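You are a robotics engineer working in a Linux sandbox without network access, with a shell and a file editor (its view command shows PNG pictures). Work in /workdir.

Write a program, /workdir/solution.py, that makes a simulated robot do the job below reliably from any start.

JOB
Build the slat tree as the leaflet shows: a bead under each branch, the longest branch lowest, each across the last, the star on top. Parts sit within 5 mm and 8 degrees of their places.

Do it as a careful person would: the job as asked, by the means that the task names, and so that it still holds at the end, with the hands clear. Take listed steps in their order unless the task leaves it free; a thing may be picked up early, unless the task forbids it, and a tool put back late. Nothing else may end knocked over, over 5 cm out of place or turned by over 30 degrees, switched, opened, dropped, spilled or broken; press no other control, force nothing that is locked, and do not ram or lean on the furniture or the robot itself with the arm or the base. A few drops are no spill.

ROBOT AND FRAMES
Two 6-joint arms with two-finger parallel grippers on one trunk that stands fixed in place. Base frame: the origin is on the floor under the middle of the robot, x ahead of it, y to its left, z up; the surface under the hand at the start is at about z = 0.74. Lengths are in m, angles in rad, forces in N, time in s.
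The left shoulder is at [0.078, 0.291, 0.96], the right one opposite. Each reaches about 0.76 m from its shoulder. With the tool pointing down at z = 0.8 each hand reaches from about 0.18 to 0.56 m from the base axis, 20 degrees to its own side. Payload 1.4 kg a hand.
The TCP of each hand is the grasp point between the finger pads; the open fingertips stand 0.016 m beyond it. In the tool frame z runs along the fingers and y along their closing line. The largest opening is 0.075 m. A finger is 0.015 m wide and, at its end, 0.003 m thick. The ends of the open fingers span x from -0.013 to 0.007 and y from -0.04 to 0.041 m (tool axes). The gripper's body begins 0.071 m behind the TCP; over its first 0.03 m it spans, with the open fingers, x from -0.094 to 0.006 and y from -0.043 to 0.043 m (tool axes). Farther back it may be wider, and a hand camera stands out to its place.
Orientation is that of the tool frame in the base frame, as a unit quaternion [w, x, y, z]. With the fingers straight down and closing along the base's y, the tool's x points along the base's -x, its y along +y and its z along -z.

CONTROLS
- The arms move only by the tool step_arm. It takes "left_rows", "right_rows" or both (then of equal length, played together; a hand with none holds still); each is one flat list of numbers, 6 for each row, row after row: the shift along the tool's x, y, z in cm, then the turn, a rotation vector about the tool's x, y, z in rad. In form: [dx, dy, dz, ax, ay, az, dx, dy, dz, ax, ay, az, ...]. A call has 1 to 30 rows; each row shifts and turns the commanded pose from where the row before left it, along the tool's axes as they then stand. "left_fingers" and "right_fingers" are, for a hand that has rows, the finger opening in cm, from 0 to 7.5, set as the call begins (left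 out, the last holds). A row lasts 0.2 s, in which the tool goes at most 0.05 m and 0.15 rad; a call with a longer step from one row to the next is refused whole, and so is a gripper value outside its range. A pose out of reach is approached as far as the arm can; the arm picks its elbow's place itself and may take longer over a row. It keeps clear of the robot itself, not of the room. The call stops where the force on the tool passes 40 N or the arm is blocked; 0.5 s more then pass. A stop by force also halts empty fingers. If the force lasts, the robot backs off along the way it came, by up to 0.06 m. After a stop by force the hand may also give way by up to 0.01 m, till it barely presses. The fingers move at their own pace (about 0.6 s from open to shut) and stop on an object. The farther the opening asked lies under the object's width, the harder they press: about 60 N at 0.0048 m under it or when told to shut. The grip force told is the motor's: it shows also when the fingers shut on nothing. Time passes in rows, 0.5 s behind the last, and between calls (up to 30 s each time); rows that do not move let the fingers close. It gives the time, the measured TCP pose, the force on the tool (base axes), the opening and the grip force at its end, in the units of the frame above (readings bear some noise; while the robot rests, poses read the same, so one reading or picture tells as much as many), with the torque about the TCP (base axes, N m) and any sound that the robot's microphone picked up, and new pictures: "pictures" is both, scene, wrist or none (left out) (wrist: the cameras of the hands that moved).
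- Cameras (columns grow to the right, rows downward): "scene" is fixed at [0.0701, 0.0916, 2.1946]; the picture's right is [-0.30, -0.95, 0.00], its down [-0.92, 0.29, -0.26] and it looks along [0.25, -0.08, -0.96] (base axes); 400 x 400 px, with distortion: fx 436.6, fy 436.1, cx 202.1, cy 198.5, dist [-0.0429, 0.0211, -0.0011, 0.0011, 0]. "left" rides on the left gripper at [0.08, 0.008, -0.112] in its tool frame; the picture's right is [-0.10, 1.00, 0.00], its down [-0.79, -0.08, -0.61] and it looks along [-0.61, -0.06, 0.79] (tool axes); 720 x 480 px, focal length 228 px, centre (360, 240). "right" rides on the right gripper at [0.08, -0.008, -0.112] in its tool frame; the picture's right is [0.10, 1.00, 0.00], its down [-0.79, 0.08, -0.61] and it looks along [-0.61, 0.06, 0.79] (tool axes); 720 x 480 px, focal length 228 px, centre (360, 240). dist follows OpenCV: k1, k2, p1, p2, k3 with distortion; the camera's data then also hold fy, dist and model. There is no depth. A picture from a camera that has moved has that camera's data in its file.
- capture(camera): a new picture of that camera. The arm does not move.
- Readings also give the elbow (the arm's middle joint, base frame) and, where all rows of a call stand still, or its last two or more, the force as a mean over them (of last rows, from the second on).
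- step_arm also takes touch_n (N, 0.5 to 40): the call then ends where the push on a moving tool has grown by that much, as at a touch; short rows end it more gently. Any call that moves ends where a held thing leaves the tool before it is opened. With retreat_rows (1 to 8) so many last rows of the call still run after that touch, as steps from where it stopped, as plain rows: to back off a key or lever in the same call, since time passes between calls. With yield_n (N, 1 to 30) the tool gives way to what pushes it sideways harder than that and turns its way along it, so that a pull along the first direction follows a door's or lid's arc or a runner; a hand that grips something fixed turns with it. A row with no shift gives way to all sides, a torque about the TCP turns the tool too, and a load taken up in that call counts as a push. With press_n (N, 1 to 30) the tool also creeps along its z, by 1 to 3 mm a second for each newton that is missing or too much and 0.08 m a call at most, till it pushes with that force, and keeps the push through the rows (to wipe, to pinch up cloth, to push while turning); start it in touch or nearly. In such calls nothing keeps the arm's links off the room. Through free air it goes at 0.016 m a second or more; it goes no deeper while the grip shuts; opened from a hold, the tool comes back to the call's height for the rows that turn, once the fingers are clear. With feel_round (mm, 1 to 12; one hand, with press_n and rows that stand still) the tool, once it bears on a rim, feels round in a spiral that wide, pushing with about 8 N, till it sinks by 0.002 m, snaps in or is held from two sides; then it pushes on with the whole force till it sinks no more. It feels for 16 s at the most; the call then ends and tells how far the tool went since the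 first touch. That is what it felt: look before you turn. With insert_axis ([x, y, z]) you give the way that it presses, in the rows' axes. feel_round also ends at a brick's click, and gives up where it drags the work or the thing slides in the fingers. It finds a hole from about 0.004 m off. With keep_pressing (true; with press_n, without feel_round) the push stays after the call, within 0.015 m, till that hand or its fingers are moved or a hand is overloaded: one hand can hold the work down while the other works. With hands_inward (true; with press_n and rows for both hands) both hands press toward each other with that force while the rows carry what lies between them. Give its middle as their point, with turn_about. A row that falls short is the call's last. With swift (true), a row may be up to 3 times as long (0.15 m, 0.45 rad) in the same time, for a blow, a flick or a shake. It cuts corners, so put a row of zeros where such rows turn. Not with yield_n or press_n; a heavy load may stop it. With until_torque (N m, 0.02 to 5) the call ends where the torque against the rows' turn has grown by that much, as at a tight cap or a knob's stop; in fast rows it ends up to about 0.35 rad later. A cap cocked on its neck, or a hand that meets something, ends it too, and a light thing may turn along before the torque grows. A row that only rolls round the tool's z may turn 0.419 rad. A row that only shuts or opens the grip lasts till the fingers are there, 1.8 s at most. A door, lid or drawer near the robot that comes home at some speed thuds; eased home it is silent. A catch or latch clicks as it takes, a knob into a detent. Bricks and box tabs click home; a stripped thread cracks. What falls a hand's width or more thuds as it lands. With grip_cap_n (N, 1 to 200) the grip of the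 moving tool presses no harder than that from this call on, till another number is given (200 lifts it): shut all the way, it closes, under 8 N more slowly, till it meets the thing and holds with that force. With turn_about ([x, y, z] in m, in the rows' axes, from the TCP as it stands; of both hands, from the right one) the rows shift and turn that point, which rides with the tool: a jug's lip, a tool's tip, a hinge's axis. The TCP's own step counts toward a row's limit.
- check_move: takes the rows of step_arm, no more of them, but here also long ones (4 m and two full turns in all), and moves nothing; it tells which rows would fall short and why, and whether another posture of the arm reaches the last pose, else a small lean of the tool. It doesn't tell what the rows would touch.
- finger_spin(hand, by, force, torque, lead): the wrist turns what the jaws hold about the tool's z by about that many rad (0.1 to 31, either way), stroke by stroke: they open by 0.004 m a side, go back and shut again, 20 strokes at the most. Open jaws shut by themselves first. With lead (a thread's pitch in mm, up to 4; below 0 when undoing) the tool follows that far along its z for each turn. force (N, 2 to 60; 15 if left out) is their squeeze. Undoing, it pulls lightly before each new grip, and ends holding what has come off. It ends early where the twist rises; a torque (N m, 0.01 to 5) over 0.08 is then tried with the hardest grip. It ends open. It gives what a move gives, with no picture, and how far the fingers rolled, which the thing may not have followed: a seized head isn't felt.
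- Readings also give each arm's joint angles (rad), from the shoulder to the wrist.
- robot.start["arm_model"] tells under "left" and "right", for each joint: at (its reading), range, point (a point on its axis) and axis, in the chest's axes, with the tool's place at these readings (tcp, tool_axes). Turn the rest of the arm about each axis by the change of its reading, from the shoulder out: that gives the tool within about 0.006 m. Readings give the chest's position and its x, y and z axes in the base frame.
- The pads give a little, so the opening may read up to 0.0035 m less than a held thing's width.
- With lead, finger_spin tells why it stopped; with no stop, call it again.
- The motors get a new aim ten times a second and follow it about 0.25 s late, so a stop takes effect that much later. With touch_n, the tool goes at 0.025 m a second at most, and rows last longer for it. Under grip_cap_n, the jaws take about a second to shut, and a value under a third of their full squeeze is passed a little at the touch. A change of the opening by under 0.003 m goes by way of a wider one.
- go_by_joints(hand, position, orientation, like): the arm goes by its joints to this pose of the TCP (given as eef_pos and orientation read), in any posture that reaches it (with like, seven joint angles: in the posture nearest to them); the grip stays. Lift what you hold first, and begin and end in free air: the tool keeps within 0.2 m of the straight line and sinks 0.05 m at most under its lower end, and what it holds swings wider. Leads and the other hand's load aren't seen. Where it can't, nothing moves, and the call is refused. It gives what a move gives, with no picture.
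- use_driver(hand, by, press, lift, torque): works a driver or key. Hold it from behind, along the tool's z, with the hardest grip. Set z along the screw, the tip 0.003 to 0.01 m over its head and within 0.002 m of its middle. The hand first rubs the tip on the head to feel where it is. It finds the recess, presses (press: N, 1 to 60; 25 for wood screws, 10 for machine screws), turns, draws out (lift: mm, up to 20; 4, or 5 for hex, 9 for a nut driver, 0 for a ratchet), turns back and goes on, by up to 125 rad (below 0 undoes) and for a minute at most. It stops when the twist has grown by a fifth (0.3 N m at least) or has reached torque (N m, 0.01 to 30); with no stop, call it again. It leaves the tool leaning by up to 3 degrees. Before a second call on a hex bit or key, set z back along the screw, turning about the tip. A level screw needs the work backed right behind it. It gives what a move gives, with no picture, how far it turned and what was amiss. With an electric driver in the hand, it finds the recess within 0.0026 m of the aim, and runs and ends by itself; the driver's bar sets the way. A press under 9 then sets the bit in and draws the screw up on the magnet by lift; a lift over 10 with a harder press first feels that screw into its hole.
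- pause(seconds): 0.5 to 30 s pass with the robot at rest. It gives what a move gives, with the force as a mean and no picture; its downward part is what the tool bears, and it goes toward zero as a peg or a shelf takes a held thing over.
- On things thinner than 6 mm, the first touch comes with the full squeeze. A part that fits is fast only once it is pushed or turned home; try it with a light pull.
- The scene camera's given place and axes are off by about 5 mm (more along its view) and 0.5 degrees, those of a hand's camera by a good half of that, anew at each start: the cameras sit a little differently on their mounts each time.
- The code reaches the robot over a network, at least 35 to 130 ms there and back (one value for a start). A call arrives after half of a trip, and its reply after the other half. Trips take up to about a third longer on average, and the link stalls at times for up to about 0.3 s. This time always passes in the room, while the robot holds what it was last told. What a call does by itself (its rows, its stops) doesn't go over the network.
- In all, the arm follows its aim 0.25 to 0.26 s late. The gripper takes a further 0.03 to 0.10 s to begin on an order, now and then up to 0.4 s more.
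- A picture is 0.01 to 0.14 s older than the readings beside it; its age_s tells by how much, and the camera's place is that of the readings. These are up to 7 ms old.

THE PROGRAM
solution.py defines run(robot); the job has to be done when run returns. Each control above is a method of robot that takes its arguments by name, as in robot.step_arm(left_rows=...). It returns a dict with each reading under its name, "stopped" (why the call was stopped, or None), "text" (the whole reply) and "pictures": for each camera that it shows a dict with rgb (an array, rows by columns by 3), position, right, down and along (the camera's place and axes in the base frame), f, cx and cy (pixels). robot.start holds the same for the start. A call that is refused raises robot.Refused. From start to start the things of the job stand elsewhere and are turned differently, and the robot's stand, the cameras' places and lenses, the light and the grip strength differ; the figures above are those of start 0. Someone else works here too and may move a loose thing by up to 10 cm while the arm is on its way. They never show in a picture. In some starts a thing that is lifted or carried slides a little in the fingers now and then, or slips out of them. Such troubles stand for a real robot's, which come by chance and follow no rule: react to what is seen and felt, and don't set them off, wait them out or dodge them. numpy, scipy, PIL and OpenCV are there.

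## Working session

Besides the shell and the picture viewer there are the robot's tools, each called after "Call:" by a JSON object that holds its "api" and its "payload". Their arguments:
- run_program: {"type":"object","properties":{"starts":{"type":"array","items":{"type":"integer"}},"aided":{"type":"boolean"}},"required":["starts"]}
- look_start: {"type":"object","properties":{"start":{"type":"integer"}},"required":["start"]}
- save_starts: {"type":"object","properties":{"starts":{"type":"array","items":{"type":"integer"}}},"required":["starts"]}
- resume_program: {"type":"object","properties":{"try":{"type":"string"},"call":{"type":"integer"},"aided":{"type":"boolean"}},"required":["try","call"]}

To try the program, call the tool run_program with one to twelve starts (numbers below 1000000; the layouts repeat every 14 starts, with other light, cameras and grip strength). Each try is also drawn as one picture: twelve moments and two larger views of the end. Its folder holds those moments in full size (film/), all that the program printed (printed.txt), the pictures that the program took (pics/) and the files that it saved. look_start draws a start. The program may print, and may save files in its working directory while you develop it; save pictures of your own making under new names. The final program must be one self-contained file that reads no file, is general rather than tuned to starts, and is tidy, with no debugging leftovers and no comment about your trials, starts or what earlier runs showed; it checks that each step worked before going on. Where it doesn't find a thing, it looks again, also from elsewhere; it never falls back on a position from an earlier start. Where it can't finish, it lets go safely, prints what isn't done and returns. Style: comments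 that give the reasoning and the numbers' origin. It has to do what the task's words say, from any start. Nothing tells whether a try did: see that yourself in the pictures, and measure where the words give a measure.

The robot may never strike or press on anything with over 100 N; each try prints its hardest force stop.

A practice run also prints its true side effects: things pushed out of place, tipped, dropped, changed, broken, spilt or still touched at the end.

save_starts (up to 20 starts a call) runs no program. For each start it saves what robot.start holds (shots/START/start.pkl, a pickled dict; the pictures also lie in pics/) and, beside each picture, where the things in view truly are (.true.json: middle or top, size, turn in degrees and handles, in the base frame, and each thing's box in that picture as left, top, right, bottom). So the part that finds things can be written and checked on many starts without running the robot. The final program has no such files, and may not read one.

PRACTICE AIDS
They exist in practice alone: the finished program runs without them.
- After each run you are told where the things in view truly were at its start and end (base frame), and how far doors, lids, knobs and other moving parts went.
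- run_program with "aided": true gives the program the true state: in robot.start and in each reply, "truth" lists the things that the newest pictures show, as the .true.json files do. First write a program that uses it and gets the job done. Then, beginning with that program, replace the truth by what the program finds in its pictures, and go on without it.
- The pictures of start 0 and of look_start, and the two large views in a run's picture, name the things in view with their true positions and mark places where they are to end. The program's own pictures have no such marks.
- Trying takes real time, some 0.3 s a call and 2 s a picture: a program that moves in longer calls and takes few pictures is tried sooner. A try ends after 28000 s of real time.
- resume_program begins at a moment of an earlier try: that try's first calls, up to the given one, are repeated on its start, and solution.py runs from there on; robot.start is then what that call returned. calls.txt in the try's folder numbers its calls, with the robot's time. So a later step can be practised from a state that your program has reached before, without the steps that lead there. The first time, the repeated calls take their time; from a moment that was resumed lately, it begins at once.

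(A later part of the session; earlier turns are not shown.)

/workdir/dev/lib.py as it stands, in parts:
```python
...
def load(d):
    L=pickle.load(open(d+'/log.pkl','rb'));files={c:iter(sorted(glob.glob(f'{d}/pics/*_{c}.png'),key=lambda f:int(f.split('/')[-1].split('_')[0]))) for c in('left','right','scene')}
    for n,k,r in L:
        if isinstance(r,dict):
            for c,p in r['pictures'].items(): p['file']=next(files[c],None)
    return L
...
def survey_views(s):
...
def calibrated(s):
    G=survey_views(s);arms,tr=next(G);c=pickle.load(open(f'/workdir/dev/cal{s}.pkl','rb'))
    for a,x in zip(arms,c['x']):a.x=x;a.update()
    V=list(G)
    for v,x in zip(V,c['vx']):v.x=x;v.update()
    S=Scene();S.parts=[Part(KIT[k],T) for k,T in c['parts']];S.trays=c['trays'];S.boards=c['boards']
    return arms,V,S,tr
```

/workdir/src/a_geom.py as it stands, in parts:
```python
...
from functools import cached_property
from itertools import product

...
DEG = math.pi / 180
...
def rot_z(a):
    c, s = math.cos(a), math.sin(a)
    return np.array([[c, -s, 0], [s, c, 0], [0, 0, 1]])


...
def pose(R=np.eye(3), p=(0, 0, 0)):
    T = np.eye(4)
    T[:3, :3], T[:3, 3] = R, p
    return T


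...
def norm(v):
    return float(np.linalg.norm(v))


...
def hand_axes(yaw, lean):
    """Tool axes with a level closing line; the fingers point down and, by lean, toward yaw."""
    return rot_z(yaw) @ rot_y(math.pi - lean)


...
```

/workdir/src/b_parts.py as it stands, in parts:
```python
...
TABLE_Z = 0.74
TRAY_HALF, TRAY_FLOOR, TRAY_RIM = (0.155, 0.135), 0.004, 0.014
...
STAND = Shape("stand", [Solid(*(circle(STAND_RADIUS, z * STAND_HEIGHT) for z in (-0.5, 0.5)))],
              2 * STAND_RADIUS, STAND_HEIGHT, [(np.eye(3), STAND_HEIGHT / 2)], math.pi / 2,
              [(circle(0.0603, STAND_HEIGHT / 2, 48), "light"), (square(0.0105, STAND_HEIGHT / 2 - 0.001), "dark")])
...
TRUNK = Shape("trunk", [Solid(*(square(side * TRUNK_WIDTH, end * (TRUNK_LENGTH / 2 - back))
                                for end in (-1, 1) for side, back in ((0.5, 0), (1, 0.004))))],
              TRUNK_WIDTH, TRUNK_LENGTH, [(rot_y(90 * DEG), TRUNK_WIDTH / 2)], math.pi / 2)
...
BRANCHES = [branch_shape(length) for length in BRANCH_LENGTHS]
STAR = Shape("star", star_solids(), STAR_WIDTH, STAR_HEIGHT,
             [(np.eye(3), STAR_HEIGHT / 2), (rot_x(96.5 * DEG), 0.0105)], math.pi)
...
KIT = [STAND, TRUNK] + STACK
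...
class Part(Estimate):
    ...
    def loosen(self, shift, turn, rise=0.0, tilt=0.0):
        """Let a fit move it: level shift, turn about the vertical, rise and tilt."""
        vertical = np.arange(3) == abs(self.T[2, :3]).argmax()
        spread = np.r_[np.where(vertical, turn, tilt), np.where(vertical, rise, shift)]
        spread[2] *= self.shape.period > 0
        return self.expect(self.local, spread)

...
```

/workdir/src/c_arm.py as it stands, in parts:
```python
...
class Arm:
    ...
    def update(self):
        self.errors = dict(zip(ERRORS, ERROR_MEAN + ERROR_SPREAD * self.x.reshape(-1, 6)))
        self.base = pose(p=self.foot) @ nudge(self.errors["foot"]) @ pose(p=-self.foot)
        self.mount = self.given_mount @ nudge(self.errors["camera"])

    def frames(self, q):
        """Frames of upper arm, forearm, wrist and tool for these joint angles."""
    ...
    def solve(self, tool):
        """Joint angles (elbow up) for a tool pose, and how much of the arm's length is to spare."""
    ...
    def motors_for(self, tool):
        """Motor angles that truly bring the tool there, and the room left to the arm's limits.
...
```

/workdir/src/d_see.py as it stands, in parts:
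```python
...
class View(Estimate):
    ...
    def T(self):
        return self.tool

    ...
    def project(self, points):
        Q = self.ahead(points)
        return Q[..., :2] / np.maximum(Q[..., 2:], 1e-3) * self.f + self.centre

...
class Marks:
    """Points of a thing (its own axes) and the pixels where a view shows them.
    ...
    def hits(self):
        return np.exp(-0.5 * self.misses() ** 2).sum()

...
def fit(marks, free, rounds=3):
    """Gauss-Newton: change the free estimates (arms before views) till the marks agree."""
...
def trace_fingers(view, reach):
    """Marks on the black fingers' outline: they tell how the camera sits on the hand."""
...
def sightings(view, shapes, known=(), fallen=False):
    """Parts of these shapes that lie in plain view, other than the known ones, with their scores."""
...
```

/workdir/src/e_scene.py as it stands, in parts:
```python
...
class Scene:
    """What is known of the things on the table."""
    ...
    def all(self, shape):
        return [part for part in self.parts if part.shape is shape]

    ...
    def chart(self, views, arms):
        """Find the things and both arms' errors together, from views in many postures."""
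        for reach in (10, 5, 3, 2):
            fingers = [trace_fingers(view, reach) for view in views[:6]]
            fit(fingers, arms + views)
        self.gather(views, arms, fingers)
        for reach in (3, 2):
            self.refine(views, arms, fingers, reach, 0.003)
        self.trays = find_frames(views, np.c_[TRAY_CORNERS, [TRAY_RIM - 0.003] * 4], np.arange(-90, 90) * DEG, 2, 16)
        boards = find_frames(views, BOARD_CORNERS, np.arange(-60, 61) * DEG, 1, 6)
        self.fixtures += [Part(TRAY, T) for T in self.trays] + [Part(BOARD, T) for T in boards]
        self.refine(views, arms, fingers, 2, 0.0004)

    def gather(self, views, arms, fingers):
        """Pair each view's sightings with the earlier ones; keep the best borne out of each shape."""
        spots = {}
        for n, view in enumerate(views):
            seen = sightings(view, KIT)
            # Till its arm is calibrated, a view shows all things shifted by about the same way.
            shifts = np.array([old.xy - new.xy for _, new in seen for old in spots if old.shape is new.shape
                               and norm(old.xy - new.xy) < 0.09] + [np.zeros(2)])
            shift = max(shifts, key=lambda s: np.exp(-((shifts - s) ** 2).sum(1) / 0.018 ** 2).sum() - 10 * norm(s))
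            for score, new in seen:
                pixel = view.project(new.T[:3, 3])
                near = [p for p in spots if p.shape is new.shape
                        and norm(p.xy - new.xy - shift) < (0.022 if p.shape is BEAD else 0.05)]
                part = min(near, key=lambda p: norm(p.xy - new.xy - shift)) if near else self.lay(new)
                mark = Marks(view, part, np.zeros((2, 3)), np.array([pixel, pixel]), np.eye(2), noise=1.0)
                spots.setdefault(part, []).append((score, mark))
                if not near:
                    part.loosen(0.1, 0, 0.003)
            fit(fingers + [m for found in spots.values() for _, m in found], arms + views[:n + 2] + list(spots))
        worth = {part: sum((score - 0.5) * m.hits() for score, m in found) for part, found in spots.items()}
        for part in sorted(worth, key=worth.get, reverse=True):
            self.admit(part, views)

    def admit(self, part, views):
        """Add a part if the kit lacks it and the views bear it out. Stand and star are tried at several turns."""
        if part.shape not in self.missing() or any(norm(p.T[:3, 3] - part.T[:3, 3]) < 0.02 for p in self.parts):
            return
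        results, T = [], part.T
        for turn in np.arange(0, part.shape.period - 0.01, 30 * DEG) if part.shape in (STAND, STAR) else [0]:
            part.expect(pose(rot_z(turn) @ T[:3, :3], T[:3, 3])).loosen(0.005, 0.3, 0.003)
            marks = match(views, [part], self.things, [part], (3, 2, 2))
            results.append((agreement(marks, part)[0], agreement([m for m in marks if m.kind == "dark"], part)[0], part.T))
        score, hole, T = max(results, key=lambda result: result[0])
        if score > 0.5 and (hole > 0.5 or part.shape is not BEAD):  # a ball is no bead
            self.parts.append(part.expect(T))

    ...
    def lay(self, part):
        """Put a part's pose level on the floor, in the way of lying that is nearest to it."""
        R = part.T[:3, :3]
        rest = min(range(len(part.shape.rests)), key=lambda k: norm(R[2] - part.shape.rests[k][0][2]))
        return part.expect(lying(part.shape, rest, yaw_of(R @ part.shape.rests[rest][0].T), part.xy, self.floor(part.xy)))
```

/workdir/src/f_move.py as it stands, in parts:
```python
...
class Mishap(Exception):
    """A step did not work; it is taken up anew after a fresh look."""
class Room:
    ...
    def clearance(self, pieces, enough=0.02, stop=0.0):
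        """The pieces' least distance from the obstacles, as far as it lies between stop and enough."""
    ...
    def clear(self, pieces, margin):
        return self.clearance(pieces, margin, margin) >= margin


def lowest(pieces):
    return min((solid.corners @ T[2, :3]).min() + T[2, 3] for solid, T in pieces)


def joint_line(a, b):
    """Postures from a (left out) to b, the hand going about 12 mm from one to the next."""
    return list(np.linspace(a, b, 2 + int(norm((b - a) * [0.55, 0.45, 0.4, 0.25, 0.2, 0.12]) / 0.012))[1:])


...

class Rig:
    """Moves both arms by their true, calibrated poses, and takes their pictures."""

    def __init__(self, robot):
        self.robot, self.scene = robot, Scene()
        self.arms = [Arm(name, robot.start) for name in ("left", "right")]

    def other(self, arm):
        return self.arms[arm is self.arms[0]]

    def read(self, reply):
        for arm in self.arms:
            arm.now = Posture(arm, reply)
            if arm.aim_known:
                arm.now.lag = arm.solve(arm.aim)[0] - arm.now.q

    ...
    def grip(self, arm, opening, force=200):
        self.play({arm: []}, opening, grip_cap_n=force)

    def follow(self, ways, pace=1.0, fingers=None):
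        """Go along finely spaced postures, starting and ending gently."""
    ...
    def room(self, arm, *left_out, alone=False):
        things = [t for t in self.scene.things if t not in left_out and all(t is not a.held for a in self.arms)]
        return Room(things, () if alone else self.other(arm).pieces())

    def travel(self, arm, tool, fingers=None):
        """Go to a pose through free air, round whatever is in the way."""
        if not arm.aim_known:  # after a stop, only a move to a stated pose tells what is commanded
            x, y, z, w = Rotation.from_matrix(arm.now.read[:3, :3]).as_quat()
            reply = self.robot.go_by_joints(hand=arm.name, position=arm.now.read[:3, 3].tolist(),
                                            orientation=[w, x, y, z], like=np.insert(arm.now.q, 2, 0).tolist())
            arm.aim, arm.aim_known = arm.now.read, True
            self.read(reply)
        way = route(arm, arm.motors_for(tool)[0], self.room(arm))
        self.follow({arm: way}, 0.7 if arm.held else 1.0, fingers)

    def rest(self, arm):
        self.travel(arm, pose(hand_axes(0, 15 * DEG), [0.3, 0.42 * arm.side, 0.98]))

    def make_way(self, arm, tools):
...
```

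View /workdir/runs/009_start13/film.png

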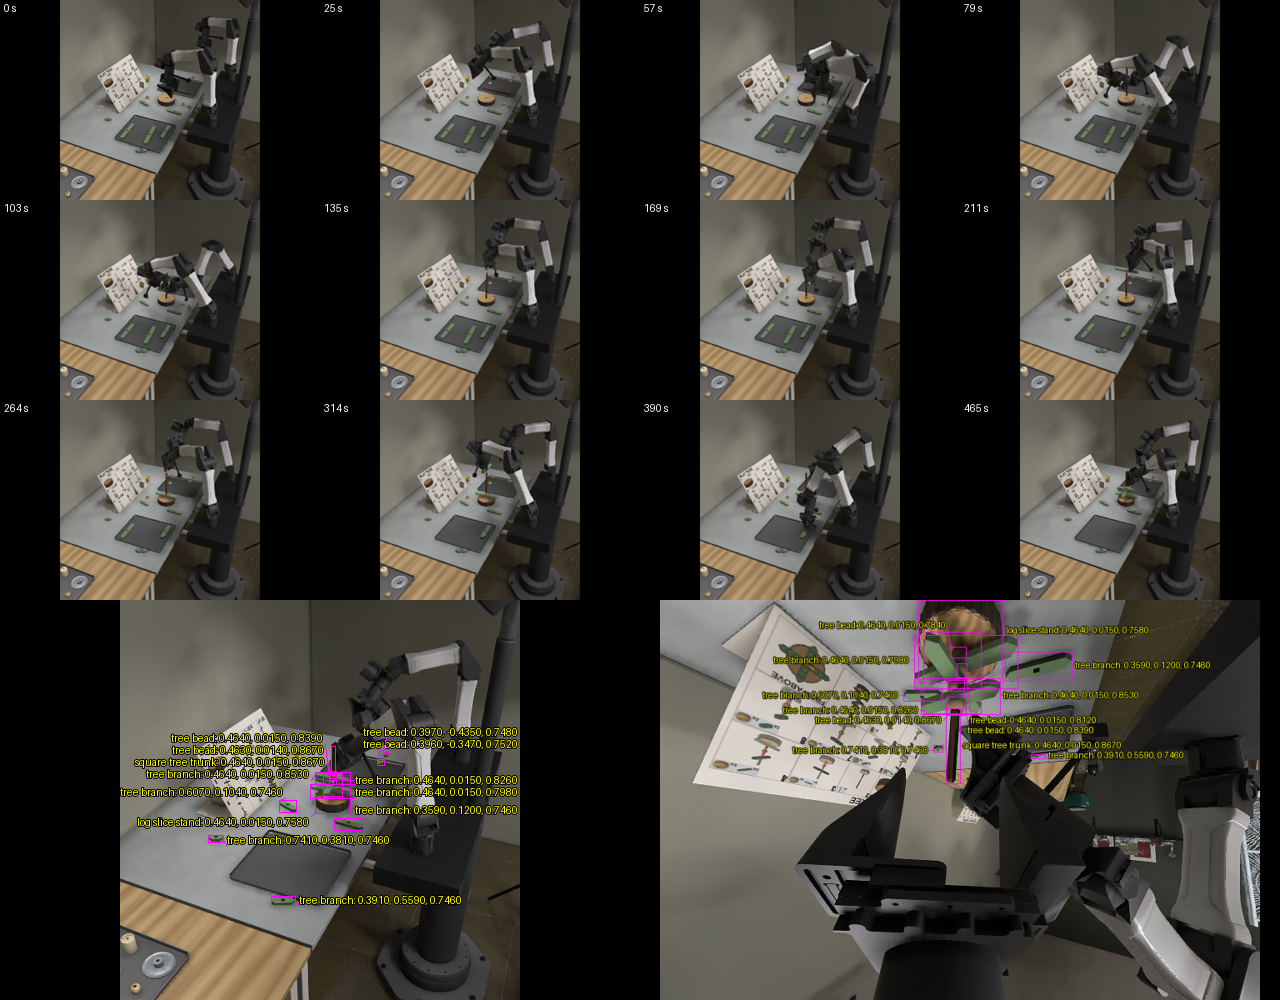

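```bash
cd /workdir && python3 - <<'E'
import pickle
L=pickle.load(open('runs/009_start13/log.pkl','rb'))
print([k for k in L[95][2]]);print(L[95][2]['text'][-500:])
for i,(n,k,r) in enumerate(L):
    if 'thud' in r['text'] or 'sound' in r['text'].lower() or 'click' in r['text']: print(i,[l for l in r['text'].split('\n') if 'thud' in l or 'sound' in l.lower()])
print(L[0][2]['arm_model']['left']['range'],L[0][2]['arm_model']['left']['point'][0])
E
python3 - <<'E'
import re
s=open('/workdir/src/f_move.py').read()
a=s.index('def joint_line');b=s.index('class Rig')
s=s[:a]+'''def apart(a, b):
    """About how far the hand goes between two postures: each joint's turn times its usual lever."""
    return norm((b - a) * [0.55, 0.45, 0.4, 0.25, 0.2, 0.12])


def joint_line(a, b):
    """Postures from a (left out) to b, the hand going about 12 mm from one to the next."""
    return list(np.linspace(a, b, 2 + int(apart(a, b) / 0.012))[1:])


def route(arm, goal, room):
    """The corners of a free way to a posture, or None.

    From both ends, straight legs are tried toward random postures till they meet.
    """
    def free(q):
        # Away from its ends, the way keeps 25 mm from everything.
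        margin = min(0.025, *(gap + 0.12 * apart(q, end) for end, gap in ends))
        pieces, tool = arm.pieces(q), arm.frames(q)[-1]
        return (lowest(pieces) > TABLE_Z + TRAY_FLOOR + margin and apart(arm.solve(tool)[0], q) < 1e-3
                and tool[0, 3] > 0.1 and room.clear(pieces, margin))

    def grow(ways, to):
        way = min(ways, key=lambda way: apart(way[-1], to) + 0.05 * len(way))
        line = joint_line(way[-1], to)
        steps = list(takewhile(free, line))
        if len(steps) < len(line):
            steps = steps[:-2]
        ways.append(way + steps[-1:])
        return ways[-1]

    start, random = arm.now.q, np.random.default_rng(0)
    ends = [(q, min(room.clearance(arm.pieces(q), stop=-1), lowest(arm.pieces(q)) - TABLE_Z - TRAY_FLOOR) - 0.003)
            for q in (start, goal)]
    sides = [[start]], [[goal]]
    for n, spread in enumerate(np.linspace(0, 1, 400) ** 0.5):
        via = start + (goal - start) * random.uniform() + 0.7 * spread * (random.normal(size=6) - [0, 1, 0, 0, 0, 0])
        here = grow(sides[n % 2], via.clip(arm.limits[:, 0] + 0.02, arm.limits[:, 1] - 0.02))
        there = grow(sides[1 - n % 2], here[-1])
        if apart(here[-1], there[-1]) < 1e-6:
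            rest, corners = (here + there[-2::-1])[::-1 if n % 2 else 1], []
            while len(rest) > 1:  # leave out needless corners
                rest = rest[next(k for k in range(len(rest) - 1, 0, -1)
                                 if k == 1 or all(map(free, joint_line(rest[0], rest[k])))):]
                corners.append(rest[0])
            return corners
    return None


'''+s[b:]
s=s.replace('''        way = route(arm, arm.motors_for(tool)[0], self.room(arm))
        self.follow({arm: way}, 0.7 if arm.held else 1.0, fingers)

    def rest(self, arm):
        self.travel(arm, pose(hand_axes(0, 15 * DEG), [0.3, 0.42 * arm.side, 0.98]))
''','''        corners = route(arm, arm.motors_for(tool)[0], self.room(arm))
        if not corners and may_ask:
            self.rest(self.other(arm), may_ask=False)
            corners = route(arm, arm.motors_for(tool)[0], self.room(arm))
        if not corners:
            raise Mishap(f"the {arm.name} arm has no free way")
        for q in corners:
            self.follow({arm: joint_line(arm.now.q, q)}, 0.7 if arm.held else 1.0)
        if fingers is not None and abs(fingers - arm.now.opening) > 0.001:
            self.grip(arm, fingers)

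    def rest(self, arm, may_ask=True):
        self.travel(arm, pose(hand_axes(0, 15 * DEG), [0.3, 0.42 * arm.side, 0.98]), may_ask=may_ask)
''').replace('def travel(self, arm, tool, fingers=None):','def travel(self, arm, tool, fingers=None, may_ask=True):').replace('''round whatever is in the way."""''','''round whatever is in the way; the other arm may be asked to leave."""''')
open('/workdir/src/f_move.py','w').write(s)
s=open('/workdir/src/a_geom.py').read().replace('from itertools import product','from itertools import islice, product, takewhile');open('/workdir/src/a_geom.py','w').write(s)
E
cd dev; (python3 v3.py 0 1 2 3 4 5 6 > o1.txt 2>&1 & python3 v3.py 7 8 9 10 11 12 13 > o2.txt 2>&1; wait); cat o1.txt o2.txt | grep -v 'no truth' | cut -c1-130
```

```text
['stopped', 'text', 't', 'left_eef_pos', 'left_orientation', 'left_contact_force', 'left_mean force', 'left_moment', 'left_gripper_width', 'left_grip_force', 'left_joint angles', 'left_elbow', 'right_eef_pos', 'right_orientation', 'right_contact_force', 'right_mean force', 'right_moment', 'right_gripper_width', 'right_grip_force', 'right_joint angles', 'right_elbow', "left joints allow a turn about the tool's z of", 'chest position', 'chest axes', 'heard', 'truth', 'pictures']
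right_orientation: [0.303, -0.575, 0.706, 0.282]
right_contact_force: [-1.1, 0.8, 0.0]
right_mean force: [-1.27, -0.07, -0.54]
right_moment: [-0.07, 0.02, -0.04]
right_gripper_width: 0.075
right_grip_force: 0.0
right_joint angles: [0.276, 0.379, 0.0, 1.084, 1.246, 0.808, -0.916]
right_elbow: [0.1732, -0.2707, 1.2093]
left joints allow a turn about the tool's z of: [1.92, -2.269]
chest position: [-0.0001, -0.0001, 0.9599]
chest axes: [[1.0, 0.0, 0.0], [0.0, 1.0, 0.0], [0.0, 0.0, 1.0]]
heard: thud
95 ['heard: thud']
[[-2.58309, 3.01942], [-1.53589, 2.05949], [0.0, 0.0], [0.03491, 3.05433], [-1.53589, 1.53589], [0.03491, 3.10669], [-2.05949, 2.05949]] [0.06, 0.3, -0.0409]
0 11s n 17 shift [-6.586 -0.841 -0.007] rot -0.20 scale 1.0012 max [0.738 0.892 0.474] agree 0.71 twist [0.065 0.077 0.143] [0.315
1 12s n 17 shift [-12.228  -0.104  -0.004] rot -0.05 scale 1.0008 max [0.538 0.684 0.399] agree 0.64 twist [0.061 0.074 0.123] [0.
2 10s n 16 shift [-11.101   4.782   0.001] rot -0.56 scale 0.9989 max [0.713 0.798 0.652] agree 0.61 twist [0.082 0.074 0.126] [0.
3 11s n 17 shift [ 0.704 -0.772 -0.039] rot -0.19 scale 0.9998 max [0.613 0.542 0.687] agree 0.61 twist [0.071 0.073 0.118] [0.365
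4 10s n 17 shift [-6.185  0.42   0.   ] rot -0.19 scale 1.0008 max [0.551 0.69  0.603] agree 0.64 twist [0.06  0.068 0.114] [0.408
5 10s n 12 shift [13.534  4.81  -0.   ] rot 5.93 scale 0.9967 max [35.02  19.101  1.313] agree 0.52 twist [0.092 0.066 0.119] [0.3
6 11s n 17 shift [-9.724 -0.276  0.001] rot -0.04 scale 1.0003 max [0.552 0.564 0.342] agree 0.69 twist [0.078 0.067 0.094] [0.392
7 11s n 17 shift [-0.371  4.47   0.   ] rot -0.31 scale 1.0010 max [0.558 1.647 0.561] agree 0.54 twist [0.079 0.075 0.105] [0.395
8 11s n 17 shift [ 1.802 -0.946  0.   ] rot 0.12 scale 1.0007 max [0.437 0.583 0.47 ] agree 0.65 twist [0.068 0.071 0.131] [0.344 
9 9s n 17 shift [-4.242  0.511  0.001] rot 0.18 scale 1.0007 max [0.517 0.657 0.48 ] agree 0.69 twist [0.101 0.043 0.129] [0.44  0
10 12s n 17 shift [-17.286   3.162   0.002] rot -0.10 scale 1.0018 max [0.594 0.925 0.322] agree 0.64 twist [0.063 0.073 0.103] [0
11 11s n 17 shift [-8.798 -0.055  0.001] rot 0.24 scale 1.0008 max [0.443 0.787 0.466] agree 0.64 twist [0.082 0.053 0.1  ] [0.416
12 10s n 17 shift [ 0.987 -1.464 -0.01 ] rot 0.23 scale 1.0023 max [0.608 0.908 0.36 ] agree 0.71 twist [0.077 0.081 0.105] [0.273
13 11s n 17 shift [10.035 -0.228 -0.   ] rot 0.04 scale 0.9998 max [0.5   0.6   0.461] agree 0.65 twist [0.095 0.078 0.145] [0.387
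```

```bash
cd /workdir/dev && cat > g1.py <<'E'
from lib import *
KN={'tree bead':'bead','tree branch':'branch','log slice stand':'stand','square tree trunk':'trunk','tree top star':'star'}
s=int(sys.argv[1])
G=survey_views(s);arms,tr=next(G);V=list(G)
for reach in (10,5,3,2):
    fingers=[trace_fingers(v,reach) for v in V[:6]];fit(fingers,arms+V)
for n,v in enumerate(V[:12]):
    out=[]
    for sc,p in sightings(v,KIT):
        c=[q for q in tr if KN.get(q['name'])==p.shape.kind]
        if not c: out.append(f'{p.shape.name}');continue
        q=min(c,key=lambda q:norm(q['centre']-p.T[:3,3]));d=(p.xy-q['centre'][:2])*1e3
        out.append(f"{p.shape.name[:4]}{'/%d'%(q['size'][0]*1e3) if p.shape.length and abs(q['size'][0]-p.shape.length)>.005 else ''}({sc:.1f}) {d[0]:.0f},{d[1]:.0f}")
    print(n,v.arm.name[0],'; '.join(out))
E
python3 g1.py 5
```

```text
0 l bead(0.9) 48,-13; bead(0.9) -40,-11; 114 /92(0.9) 46,-19; 70 m(0.9) 6,-20; 48 m(0.9) 16,-18; 136 (0.9) 14,-14
1 r bead(0.9) -28,22; stan(0.7) -36,25; star(0.7) -35,23
2 l 180 (1.0) 22,-4; 70 m(0.9) 8,-12; 48 m(1.0) 16,-14; 136 (0.9) 14,-9; trun(0.9) 49,-39
3 r bead(0.9) -21,-9; bead(0.9) -8,-18; 70 m/92(0.8) -60,-31; 158 /180(0.8) -54,-54; 92 m/136(0.7) -42,-49; 48 m(0.8) -31,-30; stan(0.8) -27,-21; star(0.8) -8,-10
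4 l bead(0.9) 58,-10; 180 (1.0) 24,1; 70 m(1.0) 15,2; 48 m(0.9) 20,-6; 136 (0.8) 18,-2; stan(0.6) 21,-4; trun(0.9) 42,-29
5 r bead(0.7) -53,3; bead(0.7) -44,-6; bead(0.6) -56,-26; bead(0.8) -32,-6; bead(0.8) -21,-10; 70 m/92(0.8) -62,-34; 48 m(0.8) -35,-20; stan(0.8) -33,-18; star(0.8) -23,-3; trun(0.9) -39,-11
6 l 70 m(0.9) 19,26; 48 m(0.9) 15,21; stan(0.8) 14,26
7 r bead(0.7) -50,11; bead(0.9) -38,14; bead(0.9) -25,15; stan(0.7) -33,15; trun(0.9) -40,17
8 l bead(0.7) 31,7; bead(0.9) 24,14; 92 m(0.9) 25,10; 114 (0.9) 33,9; 180 (0.9) 19,14; 48 m(0.8) 21,22; stan(0.7) 20,27
9 r bead(0.7) -44,-2; bead(0.6) -47,6; bead(0.7) -39,7; bead(0.9) -31,10; bead(0.9) -26,13; star(0.8) -23,12; trun(1.0) -32,17
10 l bead(0.9) 36,-21; bead(0.9) 27,-14; 48 m(0.9) 20,1; 114 (0.9) 18,1; 158 (0.7) 34,5
11 r bead(0.6) -49,-38; bead(0.7) -36,-23; bead(0.7) -43,-25; bead(0.7) -26,-5; bead(0.9) -20,-4; bead(0.7) -30,-2; bead(0.9) -19,-6; 70 m/92(0.7) -42,-27; trun(1.0) -27,-3
```

```bash
cd /workdir && python3 - <<'E'
s=open('/workdir/src/e_scene.py').read()
a=s.index('    def gather(');b=s.index('    def admit(')
s=s[:a]+'''    def gather(self, views, arms, fingers, shapes, gate):
        """Take sightings within a gate for one part, and fit the arms to that; gives the best borne out parts first."""
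        spots = {}
        for score, new, view in sorted(((*seen, view) for view in views for seen in sightings(view, shapes)),
                                       key=lambda sighting: -sighting[0]):
            pixel = view.project(new.T[:3, 3])
            near = [p for p in spots if p.shape is new.shape and norm(p.xy - new.xy) < gate]
            part = min(near, key=lambda p: norm(p.xy - new.xy)) if near else self.lay(new).loosen(0.1, 0, 0.003)
            spots.setdefault(part, []).append((score, view, np.array([pixel, pixel])))
        for noise in (15, 6, 2.5, 1):
            marks = [(score, Marks(view, part, np.zeros((2, 3)), pixels, np.eye(2), noise))
                     for part, seen in spots.items() for score, view, pixels in seen]
            fit(fingers + [m for _, m in marks], arms + views + list(spots))
        return sorted(spots, key=lambda part: -sum((score - 0.5) * m.hits() for score, m in marks if m.thing is part))

'''+s[b:]
s=s.replace('''        self.gather(views, arms, fingers)
''','''        # At first, two views may show a thing 10 cm apart. So the things that can't be mixed
        # up come first, and the beads last, when the arms are nearly calibrated.
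        self.gather(views, arms, fingers, [STAND, TRUNK, STAR], 0.15)
        self.gather(views, arms, fingers, [STAND, TRUNK, STAR] + BRANCHES, 0.06)
        for part in self.gather(views, arms, fingers, KIT, 0.02):
            self.admit(part, views)
''')
open('/workdir/src/e_scene.py','w').write(s)
E
cd dev; cat > g2.py <<'E'
# chart robustness with a wrong prior
from lib import *
import lib
KN={'tree bead':'bead','tree branch':'branch','log slice stand':'stand','square tree trunk':'trunk','tree top star':'star'}
for s in map(int,sys.argv[2:]):
    c=pickle.load(open(f'cal{s}.pkl','rb'));rng=np.random.default_rng(s+100*int(sys.argv[1]))
    G=survey_views(s);arms,tr=next(G)
    for a,x in zip(arms,c['x']):
        off=np.zeros((6,6));off[0]=x[:6]-1.3*rng.normal(size=6)
        def up(a=a,off=off):
            x=a.x;a.x=x+off.ravel();Arm.update(a);a.x=x
        a.update=up;a.update()
    V=list(G);S=Scene();lib.find_frames=lambda v,co,y,n,k:c['trays'] if n==2 else c['boards'];S.chart(V,arms);A=[];B=[]
    for p in S.parts:
        k=[q for q in tr if KN.get(q['name'])==p.shape.kind and (p.shape.kind!='branch' or abs(q['size'][0]-p.shape.length)<.005)]
        if k:A.append(p.T[:3,3]);B.append(min(k,key=lambda q:norm(q['centre']-p.T[:3,3]))['centre'])
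    A=np.array(A);B=np.array(B);a=A-A.mean(0);b=B-B.mean(0);z=((b[:,0]+1j*b[:,1])*(a[:,0]-1j*a[:,1])).sum()
    print(s,len(S.parts),'%.1f'%(abs(a@rot_z(np.angle(z)).T-b).max()*1e3),end=' | ',flush=True)
E
(python3 v3.py 0 1 2 3 4 5 6 > o1.txt 2>&1 & python3 v3.py 7 8 9 10 11 12 13 > o2.txt 2>&1; wait); cat o1.txt o2.txt | grep -v 'no truth' | cut -c1-104
(python3 g2.py 1 $(seq 0 13) > o1.txt 2>&1 & python3 g2.py 2 $(seq 0 13) > o2.txt 2>&1; wait); cat o1.txt; echo; cat o2.txt
```

```text
0 13s n 17 shift [-6.659 -0.795 -0.008] rot -0.20 scale 1.0012 max [0.763 0.916 0.46 ] agree 0.71 twist 
1 15s n 17 shift [-13.422  -0.11   -0.004] rot -0.05 scale 1.0008 max [0.536 0.674 0.401] agree 0.64 twi
2 12s n 16 shift [-11.738   4.91    0.001] rot -0.57 scale 0.9994 max [0.534 0.557 0.615] agree 0.60 twi
3 14s n 17 shift [ 1.148 -0.745 -0.04 ] rot -0.19 scale 0.9999 max [0.599 0.556 0.73 ] agree 0.61 twist 
4 14s n 17 shift [-6.764  0.457  0.   ] rot -0.19 scale 1.0008 max [0.532 0.709 0.588] agree 0.64 twist 
5 12s n 17 shift [-0.015  2.183  0.001] rot -0.18 scale 1.0006 max [0.544 0.733 0.348] agree 0.67 twist 
6 13s n 17 shift [-10.93   -0.29    0.001] rot -0.04 scale 1.0003 max [0.552 0.573 0.363] agree 0.69 twi
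7 13s n 17 shift [-0.079  4.566  0.   ] rot -0.31 scale 1.0017 max [0.564 1.975 0.549] agree 0.53 twist 
8 13s n 17 shift [ 2.621 -0.932  0.   ] rot 0.11 scale 1.0009 max [0.458 0.638 0.455] agree 0.65 twist [
9 11s n 17 shift [-4.753  0.448  0.001] rot 0.18 scale 1.0007 max [0.524 0.678 0.487] agree 0.69 twist [
10 13s n 17 shift [-19.38    3.257   0.001] rot -0.11 scale 1.0014 max [0.587 0.805 0.367] agree 0.64 tw
11 14s n 17 shift [-9.236 -0.082  0.001] rot 0.24 scale 1.0007 max [0.448 0.658 0.458] agree 0.64 twist 
12 13s n 17 shift [ 1.181 -1.562 -0.011] rot 0.23 scale 1.0023 max [0.678 0.921 0.344] agree 0.70 twist 
13 14s n 17 shift [11.243 -0.29   0.   ] rot 0.05 scale 1.0000 max [0.523 0.615 0.485] agree 0.66 twist 
0 17 1.6 | 1 17 0.6 | 2 16 0.6 | 3 17 0.8 | 4 17 0.7 | 5 17 0.7 | 6 17 0.6 | 7 17 1.8 | 8 17 0.5 | 9 17 0.7 | 10 17 0.8 | 11 17 0.7 | 12 17 0.9 | 13 17 0.6 | 
0 17 0.9 | 1 17 0.6 | 2 16 0.6 | 3 17 0.7 | 4 17 0.8 | 5 17 0.8 | 6 17 0.5 | 7 17 1.7 | 8 17 0.5 | 9 17 0.6 | 10 17 0.8 | 11 17 0.9 | 12 17 0.9 | 13 17 0.6 | 
```

```bash
cd /workdir/dev && python3 - <<'E'
from lib import *
L=load('/workdir/runs/009_start13')
for i in (94,):
    print({c:p['file'] for c,p in L[i][2]['pictures'].items()})
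    ims=[cv2.imread(p['file'])[::-1,::-1] for c,p in L[i][2]['pictures'].items()]
cv2.imwrite('/workdir/v1.png',np.hstack(ims))
E
```

```text
{'right': '/workdir/runs/009_start13/pics/116_right.png', 'left': '/workdir/runs/009_start13/pics/116_left.png'}
```

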